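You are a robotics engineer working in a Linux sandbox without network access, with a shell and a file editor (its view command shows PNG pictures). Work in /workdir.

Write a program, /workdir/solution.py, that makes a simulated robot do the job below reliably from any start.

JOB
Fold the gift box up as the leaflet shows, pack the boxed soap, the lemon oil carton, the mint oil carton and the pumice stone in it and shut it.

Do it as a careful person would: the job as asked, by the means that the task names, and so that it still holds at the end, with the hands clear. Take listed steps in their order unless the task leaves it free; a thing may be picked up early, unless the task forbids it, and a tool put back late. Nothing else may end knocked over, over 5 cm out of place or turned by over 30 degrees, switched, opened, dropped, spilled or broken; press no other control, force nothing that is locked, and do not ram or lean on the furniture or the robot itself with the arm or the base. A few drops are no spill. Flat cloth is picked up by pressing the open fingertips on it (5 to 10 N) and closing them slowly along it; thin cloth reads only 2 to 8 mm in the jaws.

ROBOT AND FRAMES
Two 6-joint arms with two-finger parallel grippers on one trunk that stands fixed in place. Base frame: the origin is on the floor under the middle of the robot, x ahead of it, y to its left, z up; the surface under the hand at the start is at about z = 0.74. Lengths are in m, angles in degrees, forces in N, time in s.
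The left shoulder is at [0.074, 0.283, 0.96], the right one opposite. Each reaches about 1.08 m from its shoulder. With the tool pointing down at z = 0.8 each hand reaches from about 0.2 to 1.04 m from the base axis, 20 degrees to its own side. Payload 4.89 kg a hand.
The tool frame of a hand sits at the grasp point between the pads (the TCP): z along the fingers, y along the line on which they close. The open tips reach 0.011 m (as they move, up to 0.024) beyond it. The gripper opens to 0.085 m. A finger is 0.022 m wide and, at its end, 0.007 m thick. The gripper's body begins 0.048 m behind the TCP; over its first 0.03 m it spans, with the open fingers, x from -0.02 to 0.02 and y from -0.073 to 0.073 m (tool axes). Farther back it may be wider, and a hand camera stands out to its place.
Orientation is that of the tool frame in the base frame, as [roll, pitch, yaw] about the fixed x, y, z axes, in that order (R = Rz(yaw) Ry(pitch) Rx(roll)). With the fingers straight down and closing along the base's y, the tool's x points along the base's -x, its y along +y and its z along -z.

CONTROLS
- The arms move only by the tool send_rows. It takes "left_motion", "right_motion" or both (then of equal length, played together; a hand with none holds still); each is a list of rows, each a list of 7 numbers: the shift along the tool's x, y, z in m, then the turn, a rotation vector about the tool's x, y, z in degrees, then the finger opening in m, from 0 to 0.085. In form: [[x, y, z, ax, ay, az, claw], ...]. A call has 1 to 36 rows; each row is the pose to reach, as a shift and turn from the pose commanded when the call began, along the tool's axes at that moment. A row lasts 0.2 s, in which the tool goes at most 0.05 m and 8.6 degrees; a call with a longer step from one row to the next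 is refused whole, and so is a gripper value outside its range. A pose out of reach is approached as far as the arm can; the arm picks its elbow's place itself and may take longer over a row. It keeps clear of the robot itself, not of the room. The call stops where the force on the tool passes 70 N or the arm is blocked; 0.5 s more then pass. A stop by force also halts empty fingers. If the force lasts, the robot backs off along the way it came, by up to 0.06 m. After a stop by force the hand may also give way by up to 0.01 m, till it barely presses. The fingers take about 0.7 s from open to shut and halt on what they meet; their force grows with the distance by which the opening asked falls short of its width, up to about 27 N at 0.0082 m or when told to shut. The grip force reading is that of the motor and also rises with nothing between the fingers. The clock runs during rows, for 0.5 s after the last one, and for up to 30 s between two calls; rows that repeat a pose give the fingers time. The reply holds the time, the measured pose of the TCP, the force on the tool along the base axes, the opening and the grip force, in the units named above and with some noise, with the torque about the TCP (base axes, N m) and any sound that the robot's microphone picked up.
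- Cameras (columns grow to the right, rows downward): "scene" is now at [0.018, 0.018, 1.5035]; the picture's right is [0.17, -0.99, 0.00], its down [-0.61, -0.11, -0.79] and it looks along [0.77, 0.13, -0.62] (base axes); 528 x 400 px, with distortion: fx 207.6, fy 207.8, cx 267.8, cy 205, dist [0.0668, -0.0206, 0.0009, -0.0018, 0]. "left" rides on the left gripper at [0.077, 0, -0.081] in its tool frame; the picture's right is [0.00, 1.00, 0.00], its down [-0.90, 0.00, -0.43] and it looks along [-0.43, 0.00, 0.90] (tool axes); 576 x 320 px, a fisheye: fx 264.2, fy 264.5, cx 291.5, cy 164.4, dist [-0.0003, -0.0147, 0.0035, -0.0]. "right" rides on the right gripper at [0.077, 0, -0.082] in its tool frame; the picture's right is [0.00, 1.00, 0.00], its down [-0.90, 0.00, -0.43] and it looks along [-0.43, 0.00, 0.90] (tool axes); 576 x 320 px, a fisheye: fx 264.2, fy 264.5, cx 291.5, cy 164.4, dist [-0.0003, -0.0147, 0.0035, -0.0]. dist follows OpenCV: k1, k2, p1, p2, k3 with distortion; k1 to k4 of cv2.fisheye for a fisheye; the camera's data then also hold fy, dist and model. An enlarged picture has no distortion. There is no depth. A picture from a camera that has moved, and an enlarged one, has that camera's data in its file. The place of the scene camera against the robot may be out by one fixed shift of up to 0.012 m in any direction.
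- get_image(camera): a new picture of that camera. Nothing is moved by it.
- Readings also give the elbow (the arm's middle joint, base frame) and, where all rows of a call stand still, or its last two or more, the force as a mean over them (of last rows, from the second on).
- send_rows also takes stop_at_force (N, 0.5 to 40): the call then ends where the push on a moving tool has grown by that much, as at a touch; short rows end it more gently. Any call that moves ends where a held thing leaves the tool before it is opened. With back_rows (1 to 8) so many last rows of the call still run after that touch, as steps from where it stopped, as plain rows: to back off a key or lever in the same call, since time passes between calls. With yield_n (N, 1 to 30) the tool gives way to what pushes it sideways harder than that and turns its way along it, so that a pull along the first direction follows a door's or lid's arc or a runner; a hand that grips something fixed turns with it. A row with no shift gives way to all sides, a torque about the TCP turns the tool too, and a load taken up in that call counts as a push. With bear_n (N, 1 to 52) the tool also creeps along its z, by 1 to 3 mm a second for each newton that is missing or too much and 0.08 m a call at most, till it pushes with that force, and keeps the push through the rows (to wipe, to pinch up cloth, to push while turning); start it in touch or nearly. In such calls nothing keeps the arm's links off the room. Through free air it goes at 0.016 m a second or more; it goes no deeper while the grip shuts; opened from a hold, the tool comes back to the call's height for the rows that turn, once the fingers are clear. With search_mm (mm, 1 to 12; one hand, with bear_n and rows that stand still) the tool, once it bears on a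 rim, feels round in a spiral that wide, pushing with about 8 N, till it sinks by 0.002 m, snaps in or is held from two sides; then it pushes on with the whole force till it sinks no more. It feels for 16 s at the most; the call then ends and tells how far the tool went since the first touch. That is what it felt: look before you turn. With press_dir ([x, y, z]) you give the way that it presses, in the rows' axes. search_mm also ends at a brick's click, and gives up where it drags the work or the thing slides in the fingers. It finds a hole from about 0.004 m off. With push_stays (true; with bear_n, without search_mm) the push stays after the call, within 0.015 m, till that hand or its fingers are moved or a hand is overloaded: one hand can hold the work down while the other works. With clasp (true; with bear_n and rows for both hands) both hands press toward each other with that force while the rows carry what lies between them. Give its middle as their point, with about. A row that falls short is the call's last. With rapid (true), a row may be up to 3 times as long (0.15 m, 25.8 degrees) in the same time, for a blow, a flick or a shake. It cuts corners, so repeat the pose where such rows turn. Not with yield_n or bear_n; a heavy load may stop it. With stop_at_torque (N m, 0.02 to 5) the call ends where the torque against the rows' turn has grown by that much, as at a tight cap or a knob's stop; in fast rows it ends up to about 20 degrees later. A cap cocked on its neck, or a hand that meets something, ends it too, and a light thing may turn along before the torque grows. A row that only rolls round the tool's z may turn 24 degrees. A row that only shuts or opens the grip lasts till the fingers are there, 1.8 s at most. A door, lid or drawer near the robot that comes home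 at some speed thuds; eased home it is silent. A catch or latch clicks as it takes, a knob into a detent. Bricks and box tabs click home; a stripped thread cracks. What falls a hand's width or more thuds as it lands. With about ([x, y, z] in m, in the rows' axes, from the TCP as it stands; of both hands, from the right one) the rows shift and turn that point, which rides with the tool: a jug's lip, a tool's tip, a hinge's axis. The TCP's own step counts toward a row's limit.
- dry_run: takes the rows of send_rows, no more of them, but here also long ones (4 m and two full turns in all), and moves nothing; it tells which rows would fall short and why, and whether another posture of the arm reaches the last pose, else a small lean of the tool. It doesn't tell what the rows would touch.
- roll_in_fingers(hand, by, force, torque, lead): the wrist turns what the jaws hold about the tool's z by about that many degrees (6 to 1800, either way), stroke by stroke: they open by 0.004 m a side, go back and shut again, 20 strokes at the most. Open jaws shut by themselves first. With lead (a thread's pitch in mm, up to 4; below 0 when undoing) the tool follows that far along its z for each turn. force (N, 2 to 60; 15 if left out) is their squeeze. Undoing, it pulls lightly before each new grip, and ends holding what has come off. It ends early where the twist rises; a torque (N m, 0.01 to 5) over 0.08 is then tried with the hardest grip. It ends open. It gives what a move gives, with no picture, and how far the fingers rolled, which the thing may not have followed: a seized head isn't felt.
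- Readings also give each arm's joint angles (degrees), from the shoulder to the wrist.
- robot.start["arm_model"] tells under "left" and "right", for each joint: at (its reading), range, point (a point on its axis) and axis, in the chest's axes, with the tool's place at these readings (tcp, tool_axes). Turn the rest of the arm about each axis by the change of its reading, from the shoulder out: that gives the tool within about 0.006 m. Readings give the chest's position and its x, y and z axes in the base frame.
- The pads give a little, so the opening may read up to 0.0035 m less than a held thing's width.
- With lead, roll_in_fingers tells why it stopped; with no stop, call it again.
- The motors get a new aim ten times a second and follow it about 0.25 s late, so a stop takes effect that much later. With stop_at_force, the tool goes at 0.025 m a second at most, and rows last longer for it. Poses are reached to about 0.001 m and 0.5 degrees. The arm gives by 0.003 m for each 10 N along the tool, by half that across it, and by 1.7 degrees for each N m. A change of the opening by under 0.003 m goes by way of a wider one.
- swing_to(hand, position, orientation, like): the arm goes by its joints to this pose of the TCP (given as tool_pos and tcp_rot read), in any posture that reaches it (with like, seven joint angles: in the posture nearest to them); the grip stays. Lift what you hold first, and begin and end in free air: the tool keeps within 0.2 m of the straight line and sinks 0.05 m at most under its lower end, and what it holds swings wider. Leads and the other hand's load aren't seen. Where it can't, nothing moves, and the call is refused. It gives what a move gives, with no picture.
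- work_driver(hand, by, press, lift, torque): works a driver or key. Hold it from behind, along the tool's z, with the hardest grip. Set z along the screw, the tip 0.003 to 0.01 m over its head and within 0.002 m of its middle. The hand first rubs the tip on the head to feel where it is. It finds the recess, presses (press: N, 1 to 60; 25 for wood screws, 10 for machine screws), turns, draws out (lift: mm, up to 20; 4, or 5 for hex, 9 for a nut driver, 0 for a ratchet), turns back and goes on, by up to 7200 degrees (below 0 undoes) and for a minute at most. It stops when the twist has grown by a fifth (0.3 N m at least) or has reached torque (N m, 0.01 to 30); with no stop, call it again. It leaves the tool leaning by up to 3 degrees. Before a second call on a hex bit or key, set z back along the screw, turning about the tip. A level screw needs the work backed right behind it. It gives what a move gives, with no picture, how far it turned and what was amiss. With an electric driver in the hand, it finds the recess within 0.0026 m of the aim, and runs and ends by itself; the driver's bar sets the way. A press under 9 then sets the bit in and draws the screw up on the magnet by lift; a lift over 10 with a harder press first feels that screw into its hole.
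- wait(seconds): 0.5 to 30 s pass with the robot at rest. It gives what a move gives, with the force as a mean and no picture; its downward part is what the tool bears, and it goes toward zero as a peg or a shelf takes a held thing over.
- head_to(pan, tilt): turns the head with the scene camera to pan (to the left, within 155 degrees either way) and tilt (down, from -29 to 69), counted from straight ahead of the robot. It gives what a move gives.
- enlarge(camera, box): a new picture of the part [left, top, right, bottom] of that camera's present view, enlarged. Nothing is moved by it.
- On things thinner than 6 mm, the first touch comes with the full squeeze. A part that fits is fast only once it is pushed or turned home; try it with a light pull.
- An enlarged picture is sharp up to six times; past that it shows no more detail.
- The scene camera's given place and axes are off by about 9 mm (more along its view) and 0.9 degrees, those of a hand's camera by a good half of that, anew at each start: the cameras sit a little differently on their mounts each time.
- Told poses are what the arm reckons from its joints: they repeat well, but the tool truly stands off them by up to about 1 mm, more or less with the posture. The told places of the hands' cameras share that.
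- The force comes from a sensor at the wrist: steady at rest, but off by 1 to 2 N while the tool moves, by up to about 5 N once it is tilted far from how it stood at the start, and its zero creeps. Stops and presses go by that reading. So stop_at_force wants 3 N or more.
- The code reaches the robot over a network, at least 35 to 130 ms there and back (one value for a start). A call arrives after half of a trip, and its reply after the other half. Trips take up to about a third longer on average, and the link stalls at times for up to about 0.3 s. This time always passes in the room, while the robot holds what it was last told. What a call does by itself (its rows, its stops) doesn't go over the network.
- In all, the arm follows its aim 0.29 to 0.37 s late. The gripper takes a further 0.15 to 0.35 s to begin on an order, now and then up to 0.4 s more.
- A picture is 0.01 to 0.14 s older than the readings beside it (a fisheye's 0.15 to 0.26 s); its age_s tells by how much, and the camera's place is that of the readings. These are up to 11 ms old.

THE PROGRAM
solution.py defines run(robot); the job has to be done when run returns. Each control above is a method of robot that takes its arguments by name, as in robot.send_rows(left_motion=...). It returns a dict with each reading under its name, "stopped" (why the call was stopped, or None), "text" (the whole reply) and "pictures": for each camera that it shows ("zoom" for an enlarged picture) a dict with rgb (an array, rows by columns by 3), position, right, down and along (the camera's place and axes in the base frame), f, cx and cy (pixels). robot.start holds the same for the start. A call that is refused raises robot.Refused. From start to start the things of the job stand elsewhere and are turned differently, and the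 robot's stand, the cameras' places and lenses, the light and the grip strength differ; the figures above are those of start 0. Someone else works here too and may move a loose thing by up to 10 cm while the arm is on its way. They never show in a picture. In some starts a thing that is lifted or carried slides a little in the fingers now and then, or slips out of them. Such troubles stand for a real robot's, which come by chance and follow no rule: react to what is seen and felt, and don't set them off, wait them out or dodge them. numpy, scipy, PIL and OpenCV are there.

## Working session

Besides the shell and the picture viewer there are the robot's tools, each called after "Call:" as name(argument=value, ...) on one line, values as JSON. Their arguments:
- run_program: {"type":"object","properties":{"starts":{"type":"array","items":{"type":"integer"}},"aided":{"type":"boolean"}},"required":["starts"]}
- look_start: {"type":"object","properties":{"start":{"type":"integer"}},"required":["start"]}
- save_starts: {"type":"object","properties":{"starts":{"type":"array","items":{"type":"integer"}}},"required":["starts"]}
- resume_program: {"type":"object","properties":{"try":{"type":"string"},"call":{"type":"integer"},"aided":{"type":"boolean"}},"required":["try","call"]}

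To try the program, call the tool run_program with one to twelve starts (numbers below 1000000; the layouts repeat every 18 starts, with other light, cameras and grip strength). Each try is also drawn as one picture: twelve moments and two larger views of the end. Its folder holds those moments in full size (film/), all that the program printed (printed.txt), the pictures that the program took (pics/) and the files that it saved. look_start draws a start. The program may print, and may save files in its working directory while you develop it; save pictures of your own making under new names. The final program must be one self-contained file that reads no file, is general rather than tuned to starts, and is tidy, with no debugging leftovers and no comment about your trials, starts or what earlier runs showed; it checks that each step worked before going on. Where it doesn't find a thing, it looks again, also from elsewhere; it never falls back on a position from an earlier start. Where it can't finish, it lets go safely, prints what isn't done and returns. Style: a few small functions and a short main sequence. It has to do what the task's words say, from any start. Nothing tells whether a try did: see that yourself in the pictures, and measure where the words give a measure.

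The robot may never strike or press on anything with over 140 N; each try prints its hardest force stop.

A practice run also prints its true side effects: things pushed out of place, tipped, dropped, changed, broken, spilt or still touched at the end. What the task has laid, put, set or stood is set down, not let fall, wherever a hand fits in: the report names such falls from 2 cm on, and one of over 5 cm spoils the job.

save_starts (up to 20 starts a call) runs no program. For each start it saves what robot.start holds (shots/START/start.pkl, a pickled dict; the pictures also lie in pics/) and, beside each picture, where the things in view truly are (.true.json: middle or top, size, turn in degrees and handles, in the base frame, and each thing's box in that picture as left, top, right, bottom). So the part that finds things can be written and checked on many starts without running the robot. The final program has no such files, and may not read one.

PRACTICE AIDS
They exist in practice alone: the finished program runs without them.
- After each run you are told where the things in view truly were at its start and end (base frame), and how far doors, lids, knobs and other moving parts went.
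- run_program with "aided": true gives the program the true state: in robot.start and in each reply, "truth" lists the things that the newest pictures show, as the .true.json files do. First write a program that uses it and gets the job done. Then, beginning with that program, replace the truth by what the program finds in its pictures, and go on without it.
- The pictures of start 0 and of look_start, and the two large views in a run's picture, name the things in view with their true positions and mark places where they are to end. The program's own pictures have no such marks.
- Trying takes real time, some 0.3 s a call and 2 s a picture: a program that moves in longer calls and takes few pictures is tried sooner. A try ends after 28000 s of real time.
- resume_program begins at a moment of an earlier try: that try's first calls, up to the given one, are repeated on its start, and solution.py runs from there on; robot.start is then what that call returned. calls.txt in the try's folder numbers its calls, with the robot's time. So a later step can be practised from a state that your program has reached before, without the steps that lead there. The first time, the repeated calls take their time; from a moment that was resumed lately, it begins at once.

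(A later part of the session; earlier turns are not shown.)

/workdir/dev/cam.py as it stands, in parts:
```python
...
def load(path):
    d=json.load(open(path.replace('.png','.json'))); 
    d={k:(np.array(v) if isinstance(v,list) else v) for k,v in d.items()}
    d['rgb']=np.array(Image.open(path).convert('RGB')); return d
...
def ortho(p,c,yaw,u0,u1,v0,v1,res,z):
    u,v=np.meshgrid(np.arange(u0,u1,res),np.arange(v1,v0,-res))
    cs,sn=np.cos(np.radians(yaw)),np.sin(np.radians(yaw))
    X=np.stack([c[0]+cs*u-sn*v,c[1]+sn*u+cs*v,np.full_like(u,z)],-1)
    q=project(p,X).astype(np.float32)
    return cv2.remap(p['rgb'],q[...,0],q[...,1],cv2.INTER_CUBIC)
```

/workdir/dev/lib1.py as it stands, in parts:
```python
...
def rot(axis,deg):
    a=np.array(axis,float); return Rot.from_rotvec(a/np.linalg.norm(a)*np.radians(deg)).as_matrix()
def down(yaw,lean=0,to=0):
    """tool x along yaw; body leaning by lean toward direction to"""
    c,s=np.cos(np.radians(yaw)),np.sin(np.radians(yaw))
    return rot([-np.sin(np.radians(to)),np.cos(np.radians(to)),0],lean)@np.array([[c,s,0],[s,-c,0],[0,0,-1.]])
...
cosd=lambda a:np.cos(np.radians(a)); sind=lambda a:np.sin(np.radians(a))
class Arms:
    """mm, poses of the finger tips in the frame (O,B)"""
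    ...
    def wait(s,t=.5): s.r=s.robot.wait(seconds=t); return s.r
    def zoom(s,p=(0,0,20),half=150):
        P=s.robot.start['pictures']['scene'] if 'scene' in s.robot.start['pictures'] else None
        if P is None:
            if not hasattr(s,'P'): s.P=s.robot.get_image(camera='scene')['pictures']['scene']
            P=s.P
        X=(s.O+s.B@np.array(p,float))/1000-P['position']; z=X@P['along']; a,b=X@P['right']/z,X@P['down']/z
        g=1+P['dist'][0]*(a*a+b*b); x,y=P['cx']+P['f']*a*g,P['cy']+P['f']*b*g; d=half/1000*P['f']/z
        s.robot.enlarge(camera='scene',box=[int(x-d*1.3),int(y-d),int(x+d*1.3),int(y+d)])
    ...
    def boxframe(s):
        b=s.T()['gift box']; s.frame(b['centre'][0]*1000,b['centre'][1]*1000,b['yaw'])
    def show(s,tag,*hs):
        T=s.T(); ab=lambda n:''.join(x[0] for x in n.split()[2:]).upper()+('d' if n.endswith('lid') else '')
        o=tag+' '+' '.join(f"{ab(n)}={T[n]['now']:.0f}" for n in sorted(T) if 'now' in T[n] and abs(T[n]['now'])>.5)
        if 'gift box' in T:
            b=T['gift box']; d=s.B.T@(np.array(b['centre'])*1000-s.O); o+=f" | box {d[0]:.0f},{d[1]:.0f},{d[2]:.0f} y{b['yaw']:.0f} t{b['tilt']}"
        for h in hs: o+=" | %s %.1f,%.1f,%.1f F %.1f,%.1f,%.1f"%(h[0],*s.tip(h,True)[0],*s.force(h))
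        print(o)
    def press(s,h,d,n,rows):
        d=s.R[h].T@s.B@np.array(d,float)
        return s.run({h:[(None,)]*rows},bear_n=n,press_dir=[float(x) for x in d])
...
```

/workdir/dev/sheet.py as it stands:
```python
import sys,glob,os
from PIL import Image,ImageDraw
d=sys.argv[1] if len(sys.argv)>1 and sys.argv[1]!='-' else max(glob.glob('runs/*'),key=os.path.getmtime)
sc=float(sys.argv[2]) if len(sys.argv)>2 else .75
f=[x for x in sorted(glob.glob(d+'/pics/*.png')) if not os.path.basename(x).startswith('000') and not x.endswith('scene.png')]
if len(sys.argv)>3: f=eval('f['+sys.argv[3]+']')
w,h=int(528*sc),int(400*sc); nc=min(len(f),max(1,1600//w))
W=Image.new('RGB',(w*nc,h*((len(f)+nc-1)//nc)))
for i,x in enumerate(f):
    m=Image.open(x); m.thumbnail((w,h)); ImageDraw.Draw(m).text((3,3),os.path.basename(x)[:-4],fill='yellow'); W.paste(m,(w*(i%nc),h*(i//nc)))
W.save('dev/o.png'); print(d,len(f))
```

Call:
resume_program(try="036_start13", call=187, aided=true)

```text
start 13: the program ran to its end; ended at 506 s after 17 calls; force stops 0; side effects: bath box lid is still touched; picture: runs/037_start13/film.png
truly, at the start (base frame, m): gift box middle [0.739, 0.205, 0.741], turned -79.0 degrees; boxed soap middle [0.951, -0.003, 0.762], turned -88.0 degrees; gift box inside top [0.74, 0.205, 0.743], turned -79.0 degrees; lemon oil carton middle [0.837, 0.001, 0.764], turned -8.0 degrees; mint oil carton middle [0.833, -0.094, 0.764], turned 3.0 degrees; pumice stone middle [0.948, -0.113, 0.76], turned -12.0 degrees; gift box inner wall middle [0.599, 0.178, 0.741], turned to -0.0 degrees (shut 90.0, open 0.0); gift box wall top middle [0.623, 0.183, 0.741], turned to -0.0 degrees (shut 90.0, open 0.0); gift box left front ear middle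 [0.624, 0.298, 0.741], turned to -0.0 degrees (shut 90.0, open 0.0); goods board middle [0.89, -0.051, 0.744], turned -92.0 degrees; gift box front wall middle [0.647, 0.187, 0.741], turned to -0.0 degrees (shut 90.0, open 0.0); gift box right front ear middle [0.666, 0.076, 0.741], turned to -0.0 degrees (shut 90.0, open 0.0); gift box right side middle [0.76, 0.094, 0.741], turned to 0.0 degrees (shut 90.0, open 0.0); gift box left side middle [0.717, 0.316, 0.741], turned to 0.0 degrees (shut 90.0, open 0.0); gift box right back ear middle [0.851, 0.111, 0.741], turned to 0.0 degrees (shut 90.0, open 0.0)
truly, at the end (base frame, m): gift box middle [0.694, 0.176, 0.741], turned 2.0 degrees; boxed soap middle [0.642, 0.175, 0.756], turned -90.0 degrees; lemon oil carton middle [0.723, 0.2, 0.758], turned 1.0 degrees; mint oil carton middle [0.728, 0.148, 0.758], turned 0.0 degrees; pumice stone middle [0.948, -0.113, 0.76], turned -12.0 degrees; gift box lid flap middle [0.695, 0.139, 0.85], turned to 90.7 degrees (shut 90.0, open 0.0); gift box lid middle [0.693, 0.202, 0.824], turned to 63.3 degrees (shut 90.0, open 0.0); gift box wall top middle [0.696, 0.107, 0.785], turned to 88.5 degrees (shut 90.0, open 0.0); gift box front wall middle [0.697, 0.104, 0.763], turned to 89.3 degrees (shut 90.0, open 0.0); gift box left lid wing middle [0.606, 0.187, 0.813], turned to 86.8 degrees (shut 90.0, open 0.0); gift box right lid wing middle [0.781, 0.193, 0.813], turned to 87.3 degrees (shut 90.0, open 0.0); gift box left front ear middle [0.632, 0.105, 0.763], turned to 89.5 degrees (shut 90.0, open 0.0); gift box back wall middle [0.691, 0.251, 0.763], turned to 79.7 degrees (shut 90.0, open 0.0); gift box left side middle [0.602, 0.173, 0.763], turned to 89.4 degrees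 (shut 90.0, open 0.0); gift box right side middle [0.786, 0.179, 0.763], turned to 89.8 degrees (shut 90.0, open 0.0); gift box left back ear middle [0.624, 0.242, 0.763], turned to 88.7 degrees (shut 90.0, open 0.0)
truly, parts that move: gift box inner wall turns from 90 (shut) to 0 (open) degrees: -0 at the start, -0 to -0 on the way, -0 at the end; gift box wall top turns from 90 (shut) to 0 (open) degrees: -0 at the start, -0 to 88.5 on the way, 88.5 at the end; gift box left front ear turns from 90 (shut) to 0 (open) degrees: -0 at the start, -0 to 89.5 on the way, 89.5 at the end; gift box front wall turns from 90 (shut) to 0 (open) degrees: -0 at the start, -0 to 89.3 on the way, 89.3 at the end; gift box right front ear turns from 90 (shut) to 0 (open) degrees: -0 at the start, -0 to -0 on the way, -0 at the end; gift box right side turns from 90 (shut) to 0 (open) degrees: 0 at the start, 0 to 91.7 on the way, 89.8 at the end; gift box left side turns from 90 (shut) to 0 (open) degrees: 0 at the start, 0 to 89.4 on the way, 89.4 at the end; gift box right back ear turns from 90 (shut) to 0 (open) degrees: 0 at the start, 0 to 90.1 on the way, 88.8 at the end
s BW=91 FW=89 LLW=87 LS=89 Ld=66 LF=89 RBE=90 RLW=87 RS=90 WT=88 | box 0,0,1 y2 t0 | l -0.4,-15.6,83.7 F 0.4,1.4,0.9 | r 91.6,-59.3,108.0 F 1.1,-2.2,-1.2
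pre BW=91 FW=89 LLW=87 LS=89 Ld=68 LF=89 RBE=90 RLW=87 RS=90 WT=88 | box 0,0,1 y2 t0 | l 0.1,-14.2,79.9 F -0.1,0.2,1.2 | r 0.4,-86.0,65.5 F 1.3,-4.3,-1.3
tuck BW=90 FW=89 LLW=87 LS=89 Ld=70 LF=102 RBE=90 RLW=88 RS=90 WT=88 | box 0,0,1 y2 t0 | l -0.0,-15.2,76.8 F 0.3,1.6,1.9 | r 0.2,-64.3,61.7 F 1.2,-5.8,-0.9
73 BW=90 FW=89 LBE=90 LFE=90 LLW=87 LS=89 Ld=74 LF=105 RBE=90 RLW=88 RS=90 WT=88 | box 0,0,1 y2 t0 | l 0.1,-16.9,72.3 F -0.1,2.5,4.3 | r 0.1,-64.6,61.5 F 1.6,-6.8,-1.4
76 BW=90 FW=89 LBE=90 LFE=90 LLW=87 LS=89 Ld=77 LF=105 RBE=90 RLW=88 RS=90 WT=88 | box 0,0,1 y2 t0 | l 0.3,-17.8,68.4 F -1.2,4.9,7.1 | r 0.5,-65.3,60.4 F 1.9,-9.2,-1.4
79 BW=90 FW=89 LBE=90 LFE=90 LLW=87 LS=89 Ld=83 LF=95 RBE=90 RLW=88 RS=90 WT=88 | box 0,0,1 y2 t0 | l 0.1,-21.1,60.3 F -0.1,0.3,0.1 | r 0.2,-63.3,61.9 F 1.0,-4.5,-2.2
82 BW=90 FW=89 LBE=90 LFE=90 LLW=87 LS=89 Ld=86 LF=93 RBE=90 RLW=88 RS=90 WT=88 | box 0,0,1 y2 t0 | l 0.2,-20.9,55.8 F 0.3,-0.4,1.3
85 BW=91 FW=89 LBE=90 LFE=90 LLW=87 LS=89 Ld=89 LF=91 RBE=90 RLW=88 RS=90 WT=88 | box 0,0,1 y2 t0 | l 0.5,-22.3,50.8 F 0.2,0.8,1.6
88 BW=90 FW=89 LBE=90 LFE=90 LLW=88 LS=89 Ld=92 LF=91 RBE=90 RLW=88 RS=90 WT=88 | box 0,0,1 y2 t0 | l 0.3,-22.0,46.2 F -0.3,-0.3,5.1
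press BW=90 FW=89 LBE=90 LFE=90 LLW=88 LS=89 Ld=92 LF=90 RBE=90 RLW=88 RS=90 WT=88 | box 0,0,1 y2 t0 | l 0.5,-21.9,46.0 F -1.5,-0.1,9.5
rel BW=83 FW=89 LBE=89 LFE=90 LLW=87 LS=89 Ld=68 LF=91 RBE=89 RLW=87 RS=90 WT=88 | box 0,0,1 y2 t0
5 BW=80 FW=89 LBE=89 LFE=90 LLW=87 LS=89 Ld=63 LF=91 RBE=89 RLW=87 RS=90 WT=88 | box 0,0,1 y2 t0
25 BW=80 FW=89 LBE=89 LFE=90 LLW=87 LS=89 Ld=63 LF=91 RBE=89 RLW=87 RS=90 WT=88 | box 0,0,1 y2 t0
```

```bash
cd /workdir
cat dev/geo.py | head -60; cat dev/cam.py; ls runs/*/pics | head -80
```

```text
import json,numpy as np,collections
acc=collections.defaultdict(list)
for i in range(18):
    T={}
    for c in ['scene','left','right']:
        for t in json.load(open(f'shots/{i}/pics/000_{c}.true.json'))['things']: T[t['name']]=t
    b=T['gift box']; a=np.radians(b['yaw']); M=np.array([[np.cos(a),np.sin(a)],[-np.sin(a),np.cos(a)]])
    f=lambda p:M@(np.array(p[:2])-b['centre'][:2])*1000
    for n,t in T.items():
        if 'pivot' in t: acc[n].append(np.r_[f(t['pivot']),f(t['centre']),t['pivot'][2]*1000])
for n,v in acc.items(): print(n,len(v),np.round(np.mean(v,0),1))
import numpy as np, cv2, json
from PIL import Image
def load(path):
    d=json.load(open(path.replace('.png','.json'))); 
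    d={k:(np.array(v) if isinstance(v,list) else v) for k,v in d.items()}
    d['rgb']=np.array(Image.open(path).convert('RGB')); return d
def project(p,X):
    X=np.asarray(X,float)-p['position']
    x,y,z=X@p['right'],X@p['down'],X@p['along']
    m=p.get('model')
    if m=='fisheye':
        r=np.hypot(x,y)+1e-12; t=np.arctan2(r,z); k=p['dist']
        td=t*(1+k[0]*t**2+k[1]*t**4+k[2]*t**6+k[3]*t**8); a,b=x/r*td,y/r*td
    else:
        a,b=x/z,y/z
        if m=='radial':
            k=p['dist']; r2=a*a+b*b; g=1+k[0]*r2+k[1]*r2**2+k[4]*r2**3
            a,b=a*g+2*k[2]*a*b+k[3]*(r2+2*a*a),b*g+k[2]*(r2+2*b*b)+2*k[3]*a*b
    return np.stack([p['cx']+p['f']*a,p['cy']+p.get('fy',p['f'])*b],-1)
def ortho(p,c,yaw,u0,u1,v0,v1,res,z):
    u,v=np.meshgrid(np.arange(u0,u1,res),np.arange(v1,v0,-res))
    cs,sn=np.cos(np.radians(yaw)),np.sin(np.radians(yaw))
    X=np.stack([c[0]+cs*u-sn*v,c[1]+sn*u+cs*v,np.full_like(u,z)],-1)
    q=project(p,X).astype(np.float32)
    return cv2.remap(p['rgb'],q[...,0],q[...,1],cv2.INTER_CUBIC)
runs/002_start1/pics:
000_left.json
000_left.png
000_right.json
000_right.png
000_scene.json
000_scene.png

runs/003_start0/pics:
000_left.json
000_left.png
000_right.json
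000_right.png
000_scene.json
000_scene.png
001_zoom.json
001_zoom.png
002_zoom.json
002_zoom.png
003_zoom.json
003_zoom.png
004_zoom.json
004_zoom.png

runs/004_start9/pics:
000_left.json
000_left.png
000_right.json
000_right.png
000_scene.json
000_scene.png
001_zoom.json
001_zoom.png
002_zoom.json
002_zoom.png
003_zoom.json
003_zoom.png

runs/005_start0/pics:
000_left.json
000_left.png
000_right.json
000_right.png
000_scene.json
000_scene.png
002_left.json
002_left.png
004_left.json
004_left.png
005_zoom.json
005_zoom.png
008_left.json
008_left.png
009_zoom.json
009_zoom.png
011_left.json
011_left.png
012_zoom.json
012_zoom.png

runs/006_start0/pics:
000_left.json
000_left.png
000_right.json
000_right.png
000_scene.json
000_scene.png
003_left.json
003_left.png
004_zoom.json
004_zoom.png
005_zoom.json
005_zoom.png
006_zoom.json
006_zoom.png
007_zoom.json
007_zoom.png
008_zoom.json
008_zoom.png
013_left.json
```

```bash
cd /workdir; cat > /tmp/a.py <<'EOF'
import sys; sys.path.insert(0,'dev')
from cam import *
import glob
p=load('runs/003_start0/pics/000_scene.png')
T={t['name']:t for t in json.load(open('shots/0/pics/000_scene.true.json'))['things']}
b=T['gift box']; print(b)
out=[]
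for f in sorted(glob.glob('runs/003_start0/pics/*zoom.png')):
    p=load(f); print(f,{k:(v if k!='rgb' else v.shape) for k,v in p.items()})
    out.append(ortho(p,b['centre'],b['yaw'],-.16,.16,-.19,.31,.0006,.7427))
Image.fromarray(np.hstack(out[:3])).save('dev/o.png')
EOF
python3 /tmp/a.py
```

```text
{'name': 'gift box', 'centre': [0.773, 0.242, 0.741], 'size': [0.183, 0.143, 0.003], 'yaw': 26.0, 'tilt': 0, 'foot_top_z': [0.74, 0.743], 'box': [235, 211, 269, 240]}
runs/003_start0/pics/001_zoom.png {'position': array([0.018 , 0.018 , 1.5035]), 'right': array([ 0.1706, -0.9853,  0.    ]), 'down': array([-0.6102, -0.1056, -0.7852]), 'along': array([ 0.7737,  0.1339, -0.6193]), 'f': 1192.7, 'cx': 590.4, 'cy': 399.1, 'age_s': 0.041, 'rgb': (399, 528, 3)}
runs/003_start0/pics/002_zoom.png {'position': array([0.0181, 0.018 , 1.5035]), 'right': array([ 0.1706, -0.9853,  0.    ]), 'down': array([-0.6102, -0.1056, -0.7851]), 'along': array([ 0.7736,  0.1339, -0.6193]), 'f': 1005.7, 'cx': 396.3, 'cy': 79.8, 'age_s': 0.031, 'rgb': (399, 528, 3)}
runs/003_start0/pics/003_zoom.png {'position': array([0.5837, 0.346 , 1.0748]), 'right': array([-2.2e-03,  1.0e+00,  7.0e-04]), 'down': array([0.9022, 0.0017, 0.4314]), 'along': array([ 0.4314,  0.0015, -0.9022]), 'f': 652.4, 'cx': 579.4, 'cy': 217.4, 'age_s': 0.181, 'rgb': (576, 576, 3)}
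runs/003_start0/pics/004_zoom.png {'position': array([0.5837, 0.3459, 1.0748]), 'right': array([-2.3e-03,  1.0e+00,  7.0e-04]), 'down': array([0.9021, 0.0017, 0.4315]), 'along': array([ 0.4315,  0.0016, -0.9021]), 'f': 541.0, 'cx': 219.4, 'cy': 409.4, 'age_s': 0.171, 'rgb': (576, 576, 3)}
```

View /workdir/dev/o.png

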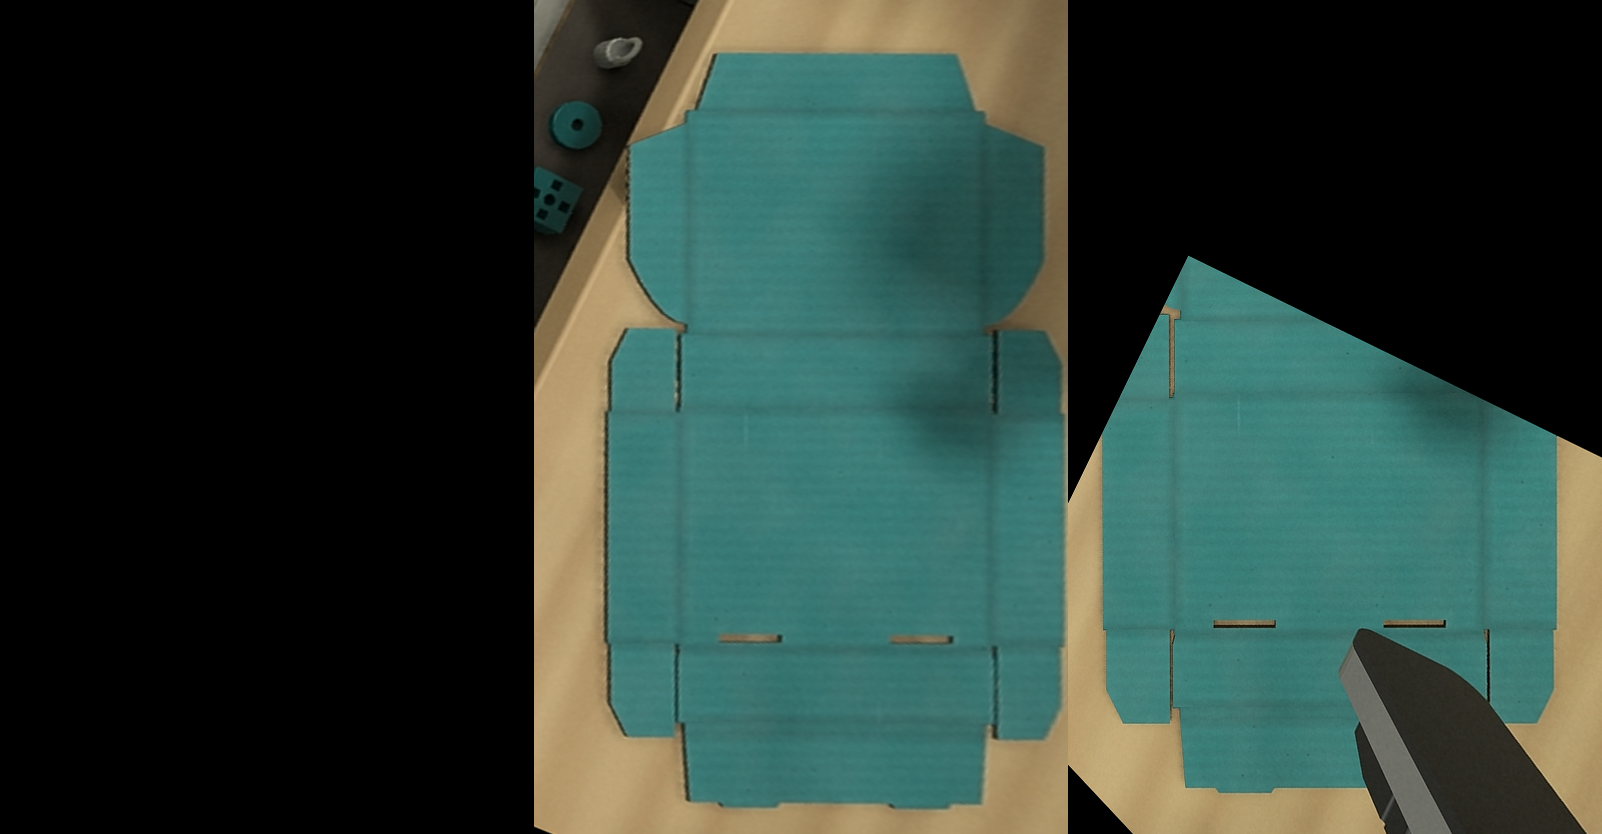

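```bash
cd /workdir; for r in 031 032 033 034 035; do echo == $r; sed -n '/^def run(robot)/,$p' runs/${r}_start13/solution.py | cut -c1-260; cat runs/${r}_start13/printed.txt | cut -c1-160 | tail -12;  done; sed -n '100,140p' runs/032_start13/calls.txt | tr '\n' ';'
```

```text
== 031
def run(robot):
    A=Arms(robot); A.boxframe(); A.w[L]=0; A.w[Rr]=0; A.show('s',L,Rr)
    A.run({L:[((-300,-50,200),down(-90),40)],Rr:[((20,30,100),)]})
    A.run({Rr:[((0,-68,100),down(0),35),((0,-68,20),)]}); A.run({Rr:[(None,None,0)]*6})
    A.frame(690,170,0)
    A.run({Rr:[((0,-68,22),down(0),0)]},v=10,va=4); A.run({Rr:[((0,-68,20),None,35)]*4+[((0,-68,100),)]})
    A.boxframe(); A.show('turned')
    A.run({Rr:[((0,150,120),down(-90,30,-90),0),((0,180,14),)]}); A.hold(Rr,22)
    A.run({L:[((160,190,120),down(0),40)]})
    raise_flap(A,L,(87,191,0),0,35,135,6)
    A.run({L:[((160,290,150),down(45),40),((0,340,150),down(90)),((-160,290,150),down(135)),((-160,190,120),down(180))]})
    raise_flap(A,L,(-87,191,0),180,35,135,6)
    A.run({L:[((-160,290,120),down(135),40),((0,310,120),down(90))]})
    raise_flap(A,L,(0,247.5,0),90,34.5,150,9)
    A.run({L:[((0,300,150),)],Rr:[((0,100,120),)]}); A.zoom((0,120,20),170)
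  File "solution.py", line 94, in lift
    A.run({h:[W((x0,0,-3),R0)]},stop_at_force=3,v=3)
    ~~~~~^^^^^^^^^^^^^^^^^^^^^^^^^^^^^^^^^^^^^^^^^^^
  File "solution.py", line 41, in run
    s.r=s.robot.send_rows(**m,**k)
        ~~~~~~~~~~~~~~~~~^^^^^^^^^
           ~~~~~~~~~~~~^^
Refused: row 1 steps farther than a row can; nothing moved
== 032
def run(robot):
    A=Arms(robot); A.boxframe(); A.w[L]=40; A.w[Rr]=0; A.show('s',L,Rr)
    A.run({L:[((-100,330,200),down(180),40),((160,330,170),)]})
    A.fl[L]=rot(Z,180)
    A.run({L:[((160,190,150),down(0),40)]})
    raise_flap(A,L,(87,191,0),0,35,135,6)
    A.fl[L]=np.eye(3)
    A.run({L:[((160,290,150),down(180),40),((0,340,150),down(180)),((-160,290,150),down(180)),((-160,190,120),down(180))]})
    raise_flap(A,L,(-87,191,0),180,35,135,6)
    A.run({L:[((-160,290,120),down(135),40),((0,310,120),down(90))]})
    raise_flap(A,L,(0,247.5,0),90,34.5,150,9)
    A.run({L:[((0,300,150),)],Rr:[((0,100,120),)]}); A.zoom((0,120,20),170)
edge FW=89 IW=93 LBE=86 LS=89 RBE=87 RS=89 WT=86 | box 0,0,2 y0 t0 | l 134.3,190.8,0.5 F 2.4,0.8,0.3
over FW=89 IW=93 LBE=86 LS=89 RBE=87 RLW=16 RS=89 WT=86 | box 0,1,2 y0 t0 | l 132.3,191.3,6.4 F 13.6,0.0,-1.0
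top FW=89 IW=93 LBE=86 LS=89 RBE=87 RLW=154 RS=89 WT=86 | box 1,1,2 y0 t0 | l 73.3,190.9,9.4 F 3.4,-0.3,1.6
rel FW=89 IW=93 LBE=86 LS=89 RBE=87 RLW=86 RS=89 WT=86 | box 1,1,2 y0 t0 | l 120.1,191.2,68.5 F 0.1,-0.3,-0.7
edge FW=89 IW=93 LBE=86 LS=89 RBE=87 RLW=86 RS=89 WT=86 | box 1,1,2 y0 t0 | l -134.9,190.2,-2.6 F -0.4,0.1,0.0
over FW=89 IW=93 LBE=86 LLW=13 LS=89 RBE=87 RLW=86 RS=89 WT=86 | box 2,1,2 y0 t0 | l -131.7,192.3,1.1 F -8.6,0.1,-1.8
top FW=89 IW=93 LBE=86 LLW=146 LS=89 RBE=87 RLW=86 RS=89 WT=86 | box 2,1,2 y0 t0 | l -73.6,192.3,12.5 F -1.2,0.5,3.3
rel FW=89 IW=93 LBE=86 LLW=81 LS=89 RBE=87 RLW=86 RS=89 WT=86 | box 2,1,2 y0 t0 | l -122.6,190.3,68.9 F 0.4,0.1,0.3
edge FW=89 IW=93 LBE=86 LLW=81 LS=89 LF=1 RBE=87 RLW=86 RS=89 WT=86 | box 2,1,2 y0 t0 | l -0.1,295.9,1.1 F 0.4,1.3,0.8
over FW=89 IW=93 LBE=86 LLW=81 LS=89 LF=14 RBE=87 RLW=86 RS=89 WT=86 | box 3,0,2 y0 t0 | l -0.0,293.9,4.9 F 0.0,11.4,-1.8
top FW=89 IW=93 LBE=86 LLW=81 LS=89 LF=156 RBE=87 RLW=86 RS=89 WT=86 | box 3,0,2 y0 t0 | l 0.8,234.5,8.4 F -0.5,3.2,9.1
rel FW=89 IW=93 LBE=86 LLW=81 LS=89 LF=91 RBE=87 RLW=86 RS=89 WT=86 | box 3,0,2 y0 t0 | l -1.0,281.3,67.1 F -0.1,-0.1,-0.4
== 033
def run(robot):
    A=Arms(robot); A.boxframe(); A.w[L]=0; A.w[Rr]=0; A.show('s',L,Rr)
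    Rh=down(-90,40,-90); p=np.array([91.5,-35,24])
    A.run({Rr:[((0,-35,120),),(p-Rh[:,2]*70,Rh,30),(p,)],L:[((-87,300,120),down(90,40,90),30),(None,),(None,)]}); A.run({Rr:[(None,None,0)]*6})
    def grip(a,w=0,back=0):
        o,Q=lidpose(a,0); R=Q@down(90,40,90); return (o+Q@np.array([-88.5,80,13])-R[:,2]*back,R,w)
    A.run({L:[grip(0,30,60),grip(0,30)]}); A.run({L:[(None,None,0)]*6}); A.show('grip %.1f %.1f'%(A.r['left_width']*1000,A.r['right_width']*1000),L,Rr)
    A.run({L:[grip(a) for a in range(5,91,5)]}); A.wait(4); A.show('90',L,Rr); A.zoom((0,60,80),170)
    A.run({L:[grip(a) for a in range(85,54,-5)]+[grip(55,30)]*4+[grip(55,30,60)]}); A.show('rel',L,Rr)
    A.run({L:[((-200,130,230),down(90)),((-200,300,200),),((0,300,150),down(90,45,90),0)]}); A.zoom((0,60,80),170)
s IW=93 LBE=86 LLW=81 LS=89 LF=91 RBE=87 RLW=86 RS=89 WT=86 | box 0,0,2 y0 t0 | l -0.3,303.9,149.2 F 0.2,-0.3,-1.0 | r -1.8,104.4,105.1 F 0.5,-2.9,-1.5
STOP stopped in row 5 (right hand): the held thing left the tool; the commanded pose is now the measured one
grip 2.7 33.3 FW=89 IW=90 LBE=85 LFE=90 LLW=90 LF=91 RBE=87 RS=92 WT=89 | box -1,22,2 y0 t0 | l -88.2,195.0,15.8 F 0.3,0.2,1.3 | r 92.4,-35.1,25.9 F 1.0,-3.3,-1
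90 BW=88 FW=91 IW=90 LBE=89 LLW=86 LS=89 Ld=-5 LF=90 RBE=89 RS=92 WT=88 | box 1,14,12 y4 t8 | l -89.3,59.8,124.9 F -3.1,4.6,-0.5 | r 93.8,-36.7,27.6 F 4.2,-7.4,
rel BW=40 FW=89 IW=90 LBE=86 LLW=81 LS=89 Ld=-1 LF=90 RBE=88 RS=92 WT=88 | box 3,18,1 y2 t0 | l -89.0,115.5,167.7 F 0.2,-0.1,-0.7 | r 92.4,-35.0,25.9 F 1.1,-3.9
== 034
def run(robot):
    A=Arms(robot); A.w[L]=0; A.w[Rr]=30; A.frame(694,184,2)
    p,R,_=A.tip(Rr); A.go(Rr,p-R[:,2]*60+[0,-10,30]); O,B=A.O.copy(),A.B.copy()
    for (x,y,yaw,w,h,lean),(u,v,py) in (((951,-3,-178,72,26,22),(-50,0,178)),((837,1,172,30,30,0),(35,32,178)),((833,-94,183,30,30,0),(35,-25,178))):
        A.frame(0,0,0,749); R=down(yaw,lean,yaw); op=min(85,w+25)
        A.run({Rr:[((x,y,110),R,op),((x,y,10),)]}); A.run({Rr:[(None,None,0)]*6}); A.w[Rr]=0
        A.go(Rr,A.tip(Rr)[0]+[0,0,100]); A.wait(1); print(A.r['right_width'],A.r['right_mean force'])
        z=A.tip(Rr)[0][2]-100
        A.O,A.B=O,B; R=down(py,lean,py)
        A.run({Rr:[((u,v,120),R),((u,v,z+3.5),)]}); A.w[Rr]=w-2; A.run({Rr:[(None,None,w+6)]*5+[((u,v,120),)]}); A.wait(1); print(A.r['right_mean force'])
    A.zoom((0,60,50),170)
[-0.84, -1.9, 0.1]
0.0299 [-0.07, -0.77, -1.67]
t: 405.7
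left_tool_pos: [0.6911, 0.4831, 0.9069]
left_tcp_rot: [179.9, 45.0, 90.0]
left_ft_force: [0.4, 0.2, -0.3]
left_ft_torque: [-0.04, 0.02, -0.04]
left_width: 0.0
left_finger_force: 32.2
left_joint angles: [-31.8, 32.7, 0.0, 86.7, 91.7, 53.1, -131.3]
left_elbow: [0.259, 0.535, 1.3181]
right_too
== 035
def run(robot):
    A=Arms(robot); A.w[L]=0; A.w[Rr]=0; A.frame(694,184,2); O,B=A.O.copy(),A.B.copy()
    R=down(178); A.run({Rr:[((30,15,100),R),((30,15,13.5),)]}); A.wait(.5); A.w[Rr]=28; A.run({Rr:[(None,None,36)]*5+[((30,15,100),)]})
    A.frame(0,0,0,749); R=down(183)
    A.run({Rr:[((833,-94,110),R,55),((833,-94,16),)]}); A.wait(1); print(A.r['right_mean force']); A.run({Rr:[(None,None,0)]*6})
    A.go(Rr,(833,-94,110)); A.wait(1); print(A.r['right_width'],A.r['right_mean force'])
    A.O,A.B=O,B; R=down(178)
    A.run({Rr:[((30,-30,110),R),((30,-30,19.5),)]}); A.w[Rr]=28; A.run({Rr:[(None,None,36)]*5+[((30,-30,110),),((30,-200,110),down(-90,30,-90),0)]})
    A.zoom((0,60,50),170)
[-0.92, 0.06, -0.65]
0.0299 [-0.69, -0.32, -1.06]
100 242.1 s send_rows;101 244.2 s send_rows;102 246.2 s send_rows;103 251.3 s send_rows;104 253.4 s send_rows;105 257.4 s send_rows;106 259.1 s send_rows;107 262.7 s send_rows;108 264.6 s send_rows;109 266.5 s send_rows;110 268.1 s send_rows;111 269.1 s send_rows;112 271.3 s send_rows;113 274.0 s send_rows;114 279.1 s send_rows;115 284.9 s send_rows;116 287.0 s send_rows;117 292.0 s send_rows;118 293.7 s send_rows;119 295.2 s send_rows;120 296.1 s send_rows;121 298.2 s send_rows;122 301.0 s send_rows;123 306.2 s send_rows;124 312.0 s send_rows;125 314.7 s send_rows;126 318.2 s send_rows;127 320.1 s send_rows;128 321.7 s send_rows;129 322.6 s send_rows;130 324.6 s send_rows;131 327.3 s send_rows;132 332.6 s send_rows;133 338.4 s send_rows;134 340.5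 s send_rows;135 342.4 s send_rows;136 342.5 s get_image;137 342.7 s enlarge;
```

```bash
cd /workdir; cat > dev/ops4.py <<'EOF'
def lidpose(b,l):
    Q=rot([1,0,0],b+l); return np.array([0,71.6+42.9*cosd(b),1.4+42.9*sind(b)]),Q
def raise_lid(A,h):
    def grip(a,w=0,back=0):
        o,Q=lidpose(a,0); R=Q@down(90,45,90); return (o+Q@np.array([-88.5,80,14])-R[:,2]*back,R,w)
    A.run({h:[grip(0,30,60),grip(0,30)]}); A.run({h:[(None,None,0)]*6}); A.show('grip %.1f'%(A.r[h+'_width']*1000),L,Rr)
    A.run({h:[grip(a) for a in range(5,91,5)]}); A.wait(4); A.show('90',L,Rr)
    A.run({h:[grip(a) for a in range(85,54,-5)]+[grip(55,30)]*4+[grip(55,30,60)]}); A.show('rel',L,Rr)
def corner(b,l,lean=None,s=62,w=70):
    o,Q=lidpose(b,l)
    if lean is None:
        B=np.array([0,74,36.]); c=o+Q@[0,0,-1.4]; d=Q[:,1]; k=(B-c)@d
        s=k+np.sqrt(w*w-np.sum((B-c)**2)+k*k); a=c+s*d; lean=np.degrees(np.arctan2(a[2]-B[2],B[1]-a[1]))
    a=o+Q@[0,s,-1.4]
    return (a+w/2*np.array([0,cosd(lean),-sind(lean)]),down(180,lean,90),w)
def tuck(l,f,r=24,lean=18,off=0):
    o,Q=lidpose(90,l); c=o+Q@[0,133,0]+Q@rot([1,0,0],f)@[0,r,-1.4-off]
    R=down(-90,lean,-90); return (c+R[:,0]*11,R,0)
def shut(A,h,g,p,R,f0):
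    A.run({h:[((0,260,130),down(180,45,90),70),((0,230,60),)]})
    for b,l in ((55,0),(70,5),(85,10),(90,25)):
        A.run({h:[corner(b,l,50)]},v=8); A.show(f'{b} {l}',h,g)
    A.run({h:[corner(90,40)]},v=8); A.show('40',h,g)
    A.run({g:[(None,None,24)]*5+[(p-R[:,2]*110,R,24)]}); A.show('free',h)
    for l in (50,58,65): A.run({h:[corner(90,l)]},v=6); A.show(f'{l}',h)
    A.run({g:[((0,-125,110),down(-90,18,-90),0),tuck(65,f0,off=12)]})
    for f in (f0+5,75,85,95,103):
        A.run({g:[tuck(65+(f>80)*(f-80)/5,f)],h:[corner(90,65+(f>80)*(f-80)/5)]},v=4); A.show(f'f{f}',h,g)
    A.zoom((0,0,50),120)
    for l in (73,76,78):
        A.run({g:[tuck(l,103,r=22-(l-73)*1.5)],h:[corner(90,l)]},v=3); A.show(f'{l}',h,g)
    A.run({g:[((0,-100,70),)]}); A.show('off',h)
    for l in (82,86,90): A.run({h:[corner(90,l)]},v=3); A.show(f'{l}',h)
    A.run({g:[((0,-90,80),),((0,-45,75),),((0,-45,53),)]}); A.press(g,(0,0,-1),10,30); A.show('press',h,g)
    A.run({g:[((0,-50,120),)],h:[((0,70,120),)]},v=10); A.show('rel'); A.wait(5); A.show('5'); A.wait(25); A.show('30')
    A.zoom((0,0,50),120)
EOF
cat > dev/m3.py <<'EOF'
def run(robot):
    A=Arms(robot); A.w[L]=0; A.w[Rr]=0; A.boxframe(); A.show('s',L,Rr)
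    R=down(-90,40,-90); d=R[:,2]; p=np.array([91.5,5,24])
    A.run({Rr:[((40,0,130),),(p-d*90,R,24),(p,R,24)]}); A.run({Rr:[(None,None,0)]*6}); A.show('pinch %.1f'%(A.r['right_width']*1000),Rr)
    A.run({L:[((0,215,90),down(90),0),((0,215,22),),((0,247.5+22/np.tan(np.radians(52))-12,22),)]},v=10); A.show('unset',L)
    A.run({L:[((0,225,22),),((0,225,110),),((-87,300,120),down(90,45,90),30)]}); A.show('unset',L)
    raise_lid(A,L)
    A.run({L:[((-200,130,230),down(90)),((-200,300,200),down(135))]})
    shut(A,L,Rr,p,R,58)
EOF
cat dev/lib1.py dev/ops3.py dev/ops4.py dev/m3.py > solution.py
```

```text
(no output)
```

Call:
resume_program(try="032_start13", call=137, aided=true)

```text
start 13: the program ran to its end; ended at 458 s after 41 calls; force stops 1, the hardest at 78 N; side effects: none; picture: runs/038_start13/film.png
truly, at the start (base frame, m): gift box middle [0.739, 0.205, 0.741], turned -79.0 degrees; boxed soap middle [0.951, -0.003, 0.762], turned -88.0 degrees; gift box inside top [0.74, 0.205, 0.743], turned -79.0 degrees; lemon oil carton middle [0.837, 0.001, 0.764], turned -8.0 degrees; mint oil carton middle [0.833, -0.094, 0.764], turned 3.0 degrees; pumice stone middle [0.948, -0.113, 0.76], turned -12.0 degrees; gift box inner wall middle [0.599, 0.178, 0.741], turned to -0.0 degrees (shut 90.0, open 0.0); gift box wall top middle [0.623, 0.183, 0.741], turned to -0.0 degrees (shut 90.0, open 0.0); gift box left front ear middle [0.624, 0.298, 0.741], turned to -0.0 degrees (shut 90.0, open 0.0); goods board middle [0.89, -0.051, 0.744], turned -92.0 degrees; gift box front wall middle [0.647, 0.187, 0.741], turned to -0.0 degrees (shut 90.0, open 0.0); gift box right front ear middle [0.666, 0.076, 0.741], turned to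 -0.0 degrees (shut 90.0, open 0.0); gift box right side middle [0.76, 0.094, 0.741], turned to 0.0 degrees (shut 90.0, open 0.0); gift box left side middle [0.717, 0.316, 0.741], turned to 0.0 degrees (shut 90.0, open 0.0); gift box right back ear middle [0.851, 0.111, 0.741], turned to 0.0 degrees (shut 90.0, open 0.0)
truly, at the end (base frame, m): gift box middle [0.701, 0.022, 0.762], turned 2.0 degrees; boxed soap middle [0.951, -0.003, 0.762], turned -88.0 degrees; gift box inside top [0.7, 0.024, 0.763], turned 2.0 degrees; lemon oil carton middle [0.837, 0.001, 0.764], turned -8.0 degrees; mint oil carton middle [0.834, -0.094, 0.764], turned 3.0 degrees; pumice stone middle [0.948, -0.113, 0.76], turned -12.0 degrees; gift box lid flap middle [0.691, 0.238, 0.825], turned to 90.9 degrees (shut 90.0, open 0.0); gift box lid middle [0.693, 0.19, 0.776], turned to 31.0 degrees (shut 90.0, open 0.0); gift box left back ear middle [0.63, 0.092, 0.763], turned to 85.4 degrees (shut 90.0, open 0.0); gift box right lid wing middle [0.782, 0.188, 0.791], turned to 85.6 degrees (shut 90.0, open 0.0); gift box left lid wing middle [0.604, 0.181, 0.791], turned to 81.3 degrees (shut 90.0, open 0.0); gift box back wall middle [0.697, 0.112, 0.742], turned to 16.6 degrees (shut 90.0, open 0.0); gift box right back ear middle [0.764, 0.097, 0.762], turned to 86.9 degrees (shut 90.0, open 0.0); gift box wall top middle [0.703, -0.032, 0.823], turned to 85.6 degrees (shut 90.0, open 0.0); gift box left side middle [0.608, 0.024, 0.783], turned to 88.8 degrees (shut 90.0, open 0.0); gift box right side middle [0.791, 0.032, 0.783], turned to 90.7 degrees (shut 90.0, open 0.0)
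truly, parts that move: gift box inner wall turns from 90 (shut) to 0 (open) degrees: -0 at the start, -0 to 93.4 on the way, 93.4 at the end; gift box wall top turns from 90 (shut) to 0 (open) degrees: -0 at the start, -0 to 85.6 on the way, 85.6 at the end; gift box left front ear turns from 90 (shut) to 0 (open) degrees: -0 at the start, -0 to 89.5 on the way, 89.5 at the end; gift box front wall turns from 90 (shut) to 0 (open) degrees: -0 at the start, -0 to 89.3 on the way, 89.3 at the end; gift box right front ear turns from 90 (shut) to 0 (open) degrees: -0 at the start, -0 to -0 on the way, -0 at the end; gift box right side turns from 90 (shut) to 0 (open) degrees: 0 at the start, 0 to 91.8 on the way, 90.7 at the end; gift box left side turns from 90 (shut) to 0 (open) degrees: 0 at the start, 0 to 88.8 on the way, 88.8 at the end; gift box right back ear turns from 90 (shut) to 0 (open) degrees: 0 at the start, 0 to 89.1 on the way, 86.9 at the end
W=86 RS=91 WT=86 | box 5,-119,13 y2 t9 | l -0.1,46.3,57.6 F 0.2,0.5,-0.2
65 BW=16 FW=89 IW=93 LBE=85 LLW=81 Ld=32 LF=94 RBE=87 RLW=86 RS=91 WT=86 | box 6,-127,14 y2 t10 | l -0.3,44.3,54.9 F 0.2,0.0,-1.0
f63 BW=16 FW=89 IW=93 LBE=85 LLW=81 LS=89 Ld=31 LF=91 RBE=87 RLW=86 WT=86 | box 6,-128,15 y2 t11 | l -0.2,44.3,54.8 F 0.6,-0.1,-0.5 | r 0.7,-80.5,83.4 F 0.4,-2.4,-1.0
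f75 BW=16 FW=89 IW=93 LBE=85 LLW=81 LS=89 Ld=31 LF=91 RBE=87 RLW=86 WT=86 | box 6,-128,15 y1 t11 | l -0.2,44.2,54.7 F 0.2,0.5,-0.7 | r 0.4,-76.6,79.6 F 0.7,-1.9,-0.7
f85 BW=16 IW=93 LBE=85 LLW=81 LS=89 Ld=31 LF=93 RBE=87 RLW=86 RS=91 WT=86 | box 6,-129,15 y1 t11 | l -0.1,43.4,53.5 F 0.0,0.0,-0.3 | r 0.5,-74.0,74.9 F 0.0,-2.2,-0.9
f95 BW=16 IW=93 LBE=85 LLW=81 LS=89 Ld=32 LF=94 RBE=87 RLW=86 RS=91 WT=86 | box 6,-129,15 y1 t11 | l -0.1,43.7,52.4 F 0.8,0.2,0.3 | r 0.3,-71.0,67.8 F -0.3,-1.7,-0.7
f103 BW=16 IW=93 LBE=85 LLW=81 LS=89 Ld=32 LF=96 RBE=87 RLW=86 RS=91 WT=86 | box 6,-130,16 y1 t11 | l 0.1,42.5,51.7 F 0.1,0.0,-0.2 | r 0.3,-68.3,63.8 F 0.2,-1.7,-0.5
73 BW=16 IW=93 LBE=85 LLW=81 LS=89 Ld=33 LF=98 RBE=87 RLW=86 RS=91 WT=86 | box 6,-131,16 y1 t12 | l 0.3,42.5,50.4 F 0.0,0.7,-0.3 | r 0.5,-69.2,58.1 F 0.4,-1.4,-0.2
76 BW=16 IW=93 LBE=85 LLW=81 LS=89 Ld=34 LF=99 RBE=87 RLW=86 RS=91 WT=86 | box 7,-134,17 y2 t12 | l 0.3,41.3,48.6 F 0.2,1.0,0.5 | r 0.3,-70.0,56.3 F 0.4,-1.2,0.0
78 BW=16 IW=93 LBE=85 LLW=81 LS=89 Ld=34 LF=100 RBE=87 RLW=86 RS=91 WT=86 | box 7,-135,17 y2 t13 | l 0.5,40.8,47.8 F 0.5,0.6,0.2 | r 0.5,-70.0,54.1 F 0.2,-1.7,-0.1
off BW=16 FW=89 IW=93 LBE=85 LLW=81 LS=89 Ld=34 LF=100 RBE=87 RLW=86 WT=86 | box 7,-136,18 y2 t13 | l 0.5,40.7,47.6 F 0.1,0.7,0.1
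82 BW=17 FW=89 IW=93 LBE=85 LLW=81 LS=89 Ld=34 LF=101 RBE=87 RLW=86 WT=86 | box 8,-139,19 y2 t14 | l 0.2,40.2,45.0 F -0.1,0.4,0.4
86 BW=17 FW=89 IW=93 LBE=85 LLW=81 LS=89 Ld=31 LF=94 RBE=87 RLW=86 WT=86 | box 9,-143,20 y3 t15 | l -1.1,39.5,42.7 F 0.1,0.8,0.4
90 BW=17 FW=89 IW=93 LBE=85 LLW=81 LS=89 Ld=32 LF=95 RBE=87 RLW=86 WT=86 | box 9,-144,22 y2 t16 | l 0.6,39.3,41.1 F 0.2,0.9,0.6
press BW=17 IW=93 LBE=85 LLW=81 LS=89 Ld=33 LF=94 RBE=87 RLW=86 RS=91 WT=86 | box 10,-144,22 y2 t17 | l 0.1,39.1,41.3 F 0.3,0.6,-0.4 | r -0.1,-44.9,5.8 F -2.9,-3.6,9.9
rel BW=17 IW=93 LBE=85 LLW=81 LS=89 Ld=31 LF=91 RBE=87 RLW=86 RS=91 WT=86 | box 10,-144,22 y2 t17
5 BW=17 IW=93 LBE=85 LLW=81 LS=89 Ld=31 LF=91 RBE=87 RLW=86 RS=91 WT=86 | box 10,-144,22 y2 t17
30 BW=17 IW=93 LBE=85 LLW=81 LS=89 Ld=31 LF=91 RBE=87 RLW=86 RS=91 WT=86 | box 10,-144,22 y2 t17
```

```bash
cd /workdir; cat runs/038_start13/printed.txt | cut -c1-200 | head -14; python3 dev/sheet.py runs/038_start13 1.0 -3:
```

```text
s IW=93 LBE=86 LLW=81 LS=89 LF=91 RBE=87 RLW=86 RS=89 WT=86 | box 0,0,2 y0 t0 | l -0.3,303.9,149.2 F 0.2,-0.3,-1.0 | r -1.8,104.4,105.1 F 0.5,-2.9,-1.5
pinch 2.7 FW=89 IW=93 LBE=86 LFE=90 LS=89 LF=91 RBE=87 RLW=86 RS=89 WT=86 | box 0,0,2 y0 t0 | r 91.4,4.5,24.2 F 0.4,-2.9,-0.7
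unset FW=89 IW=93 LFE=90 LLW=81 LF=51 RBE=87 RLW=86 RS=90 WT=86 | box 0,1,2 y0 t0 | l -0.1,252.6,22.0 F 0.3,-2.0,0.2
unset FW=89 IW=93 LBE=86 LFE=90 LLW=81 LS=89 LF=73 RBE=87 RS=90 WT=86 | box 0,0,2 y0 t0 | l -87.5,298.9,119.9 F 0.4,0.5,-0.8
grip 2.7 FW=89 IW=93 LBE=86 LFE=90 LLW=90 LF=73 RBE=87 RS=90 WT=86 | box 0,0,2 y0 t0 | l -88.3,194.2,16.3 F 2.1,-0.9,-0.1 | r 91.1,5.4,24.3 F -1.5,-2.1,-1.0
90 FW=89 IW=93 LBE=89 LLW=88 LS=89 Ld=6 LF=73 RBE=89 RLW=86 RS=90 WT=86 | box 0,-1,2 y1 t0 | l -88.5,57.9,124.8 F 0.4,2.2,-0.5 | r 91.4,4.9,24.3 F 0.6,-4.8,-1.1
rel BW=39 FW=89 IW=93 LFE=90 LLW=81 LF=73 RBE=87 RLW=86 RS=90 WT=86 | box 0,0,2 y0 t0 | l -88.9,120.4,168.7 F 0.1,-0.1,-0.4 | r 91.6,5.3,24.3 F 0.6,-3.0,-1.2
55 0 BW=31 FW=89 IW=93 LBE=86 LLW=81 Ld=-1 LF=107 RBE=87 RLW=86 RS=90 WT=86 | box 1,-4,3 y1 t1 | l -0.9,159.3,62.1 F -1.3,11.9,5.6 | r 92.7,1.8,24.8 F 2.5,-11.2,0.3
70 5 BW=1 FW=89 IW=93 LBE=86 LLW=81 Ld=51 LF=126 RBE=87 RLW=86 RS=90 WT=86 | box 2,-6,3 y1 t1 | l -0.3,129.8,76.7 F -1.9,7.6,6.4 | r 93.4,0.7,25.5 F 4.3,-12.6,-0.6
85 10 BW=2 FW=89 IW=93 LBE=86 LLW=81 Ld=59 LF=131 RBE=87 RLW=86 RS=90 WT=86 | box 5,-15,4 y2 t2 | l 0.3,107.0,83.7 F -8.5,29.3,11.0 | r 95.9,-5.3,26.5 F 8.1,-26.1,1.5
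90 25 BW=3 FW=89 IW=93 LBE=86 LLW=81 Ld=65 LF=142 RBE=87 RLW=86 RS=92 WT=86 | box 8,-22,5 y4 t3 | l 1.1,91.1,85.7 F -14.6,42.9,30.7 | r 98.4,-10.1,27.6 F 13.4,-35.8,2.9
STOP stopped in row 3 (left hand): the force on the tool passed its limit at 78 N (the readings are from after the stop); the commanded pose is now the measured one
40 BW=6 FW=89 IW=93 LBE=86 LLW=81 Ld=63 LF=113 RBE=87 RLW=86 RS=91 WT=86 | box 10,-25,8 y3 t5 | l 3.6,89.5,86.3 F 1.5,2.6,4.3 | r 100.3,-12.5,30.2 F -1.8,-8.6,2.9
free BW=18 FW=89 IW=93 LBE=86 LLW=81 Ld=36 LF=91 RBE=87 RLW=86 RS=91 WT=86 | box 11,-49,6 y3 t4 | l 2.6,88.4,85.0 F 0.4,0.7,-0.8
runs/038_start13 3
```

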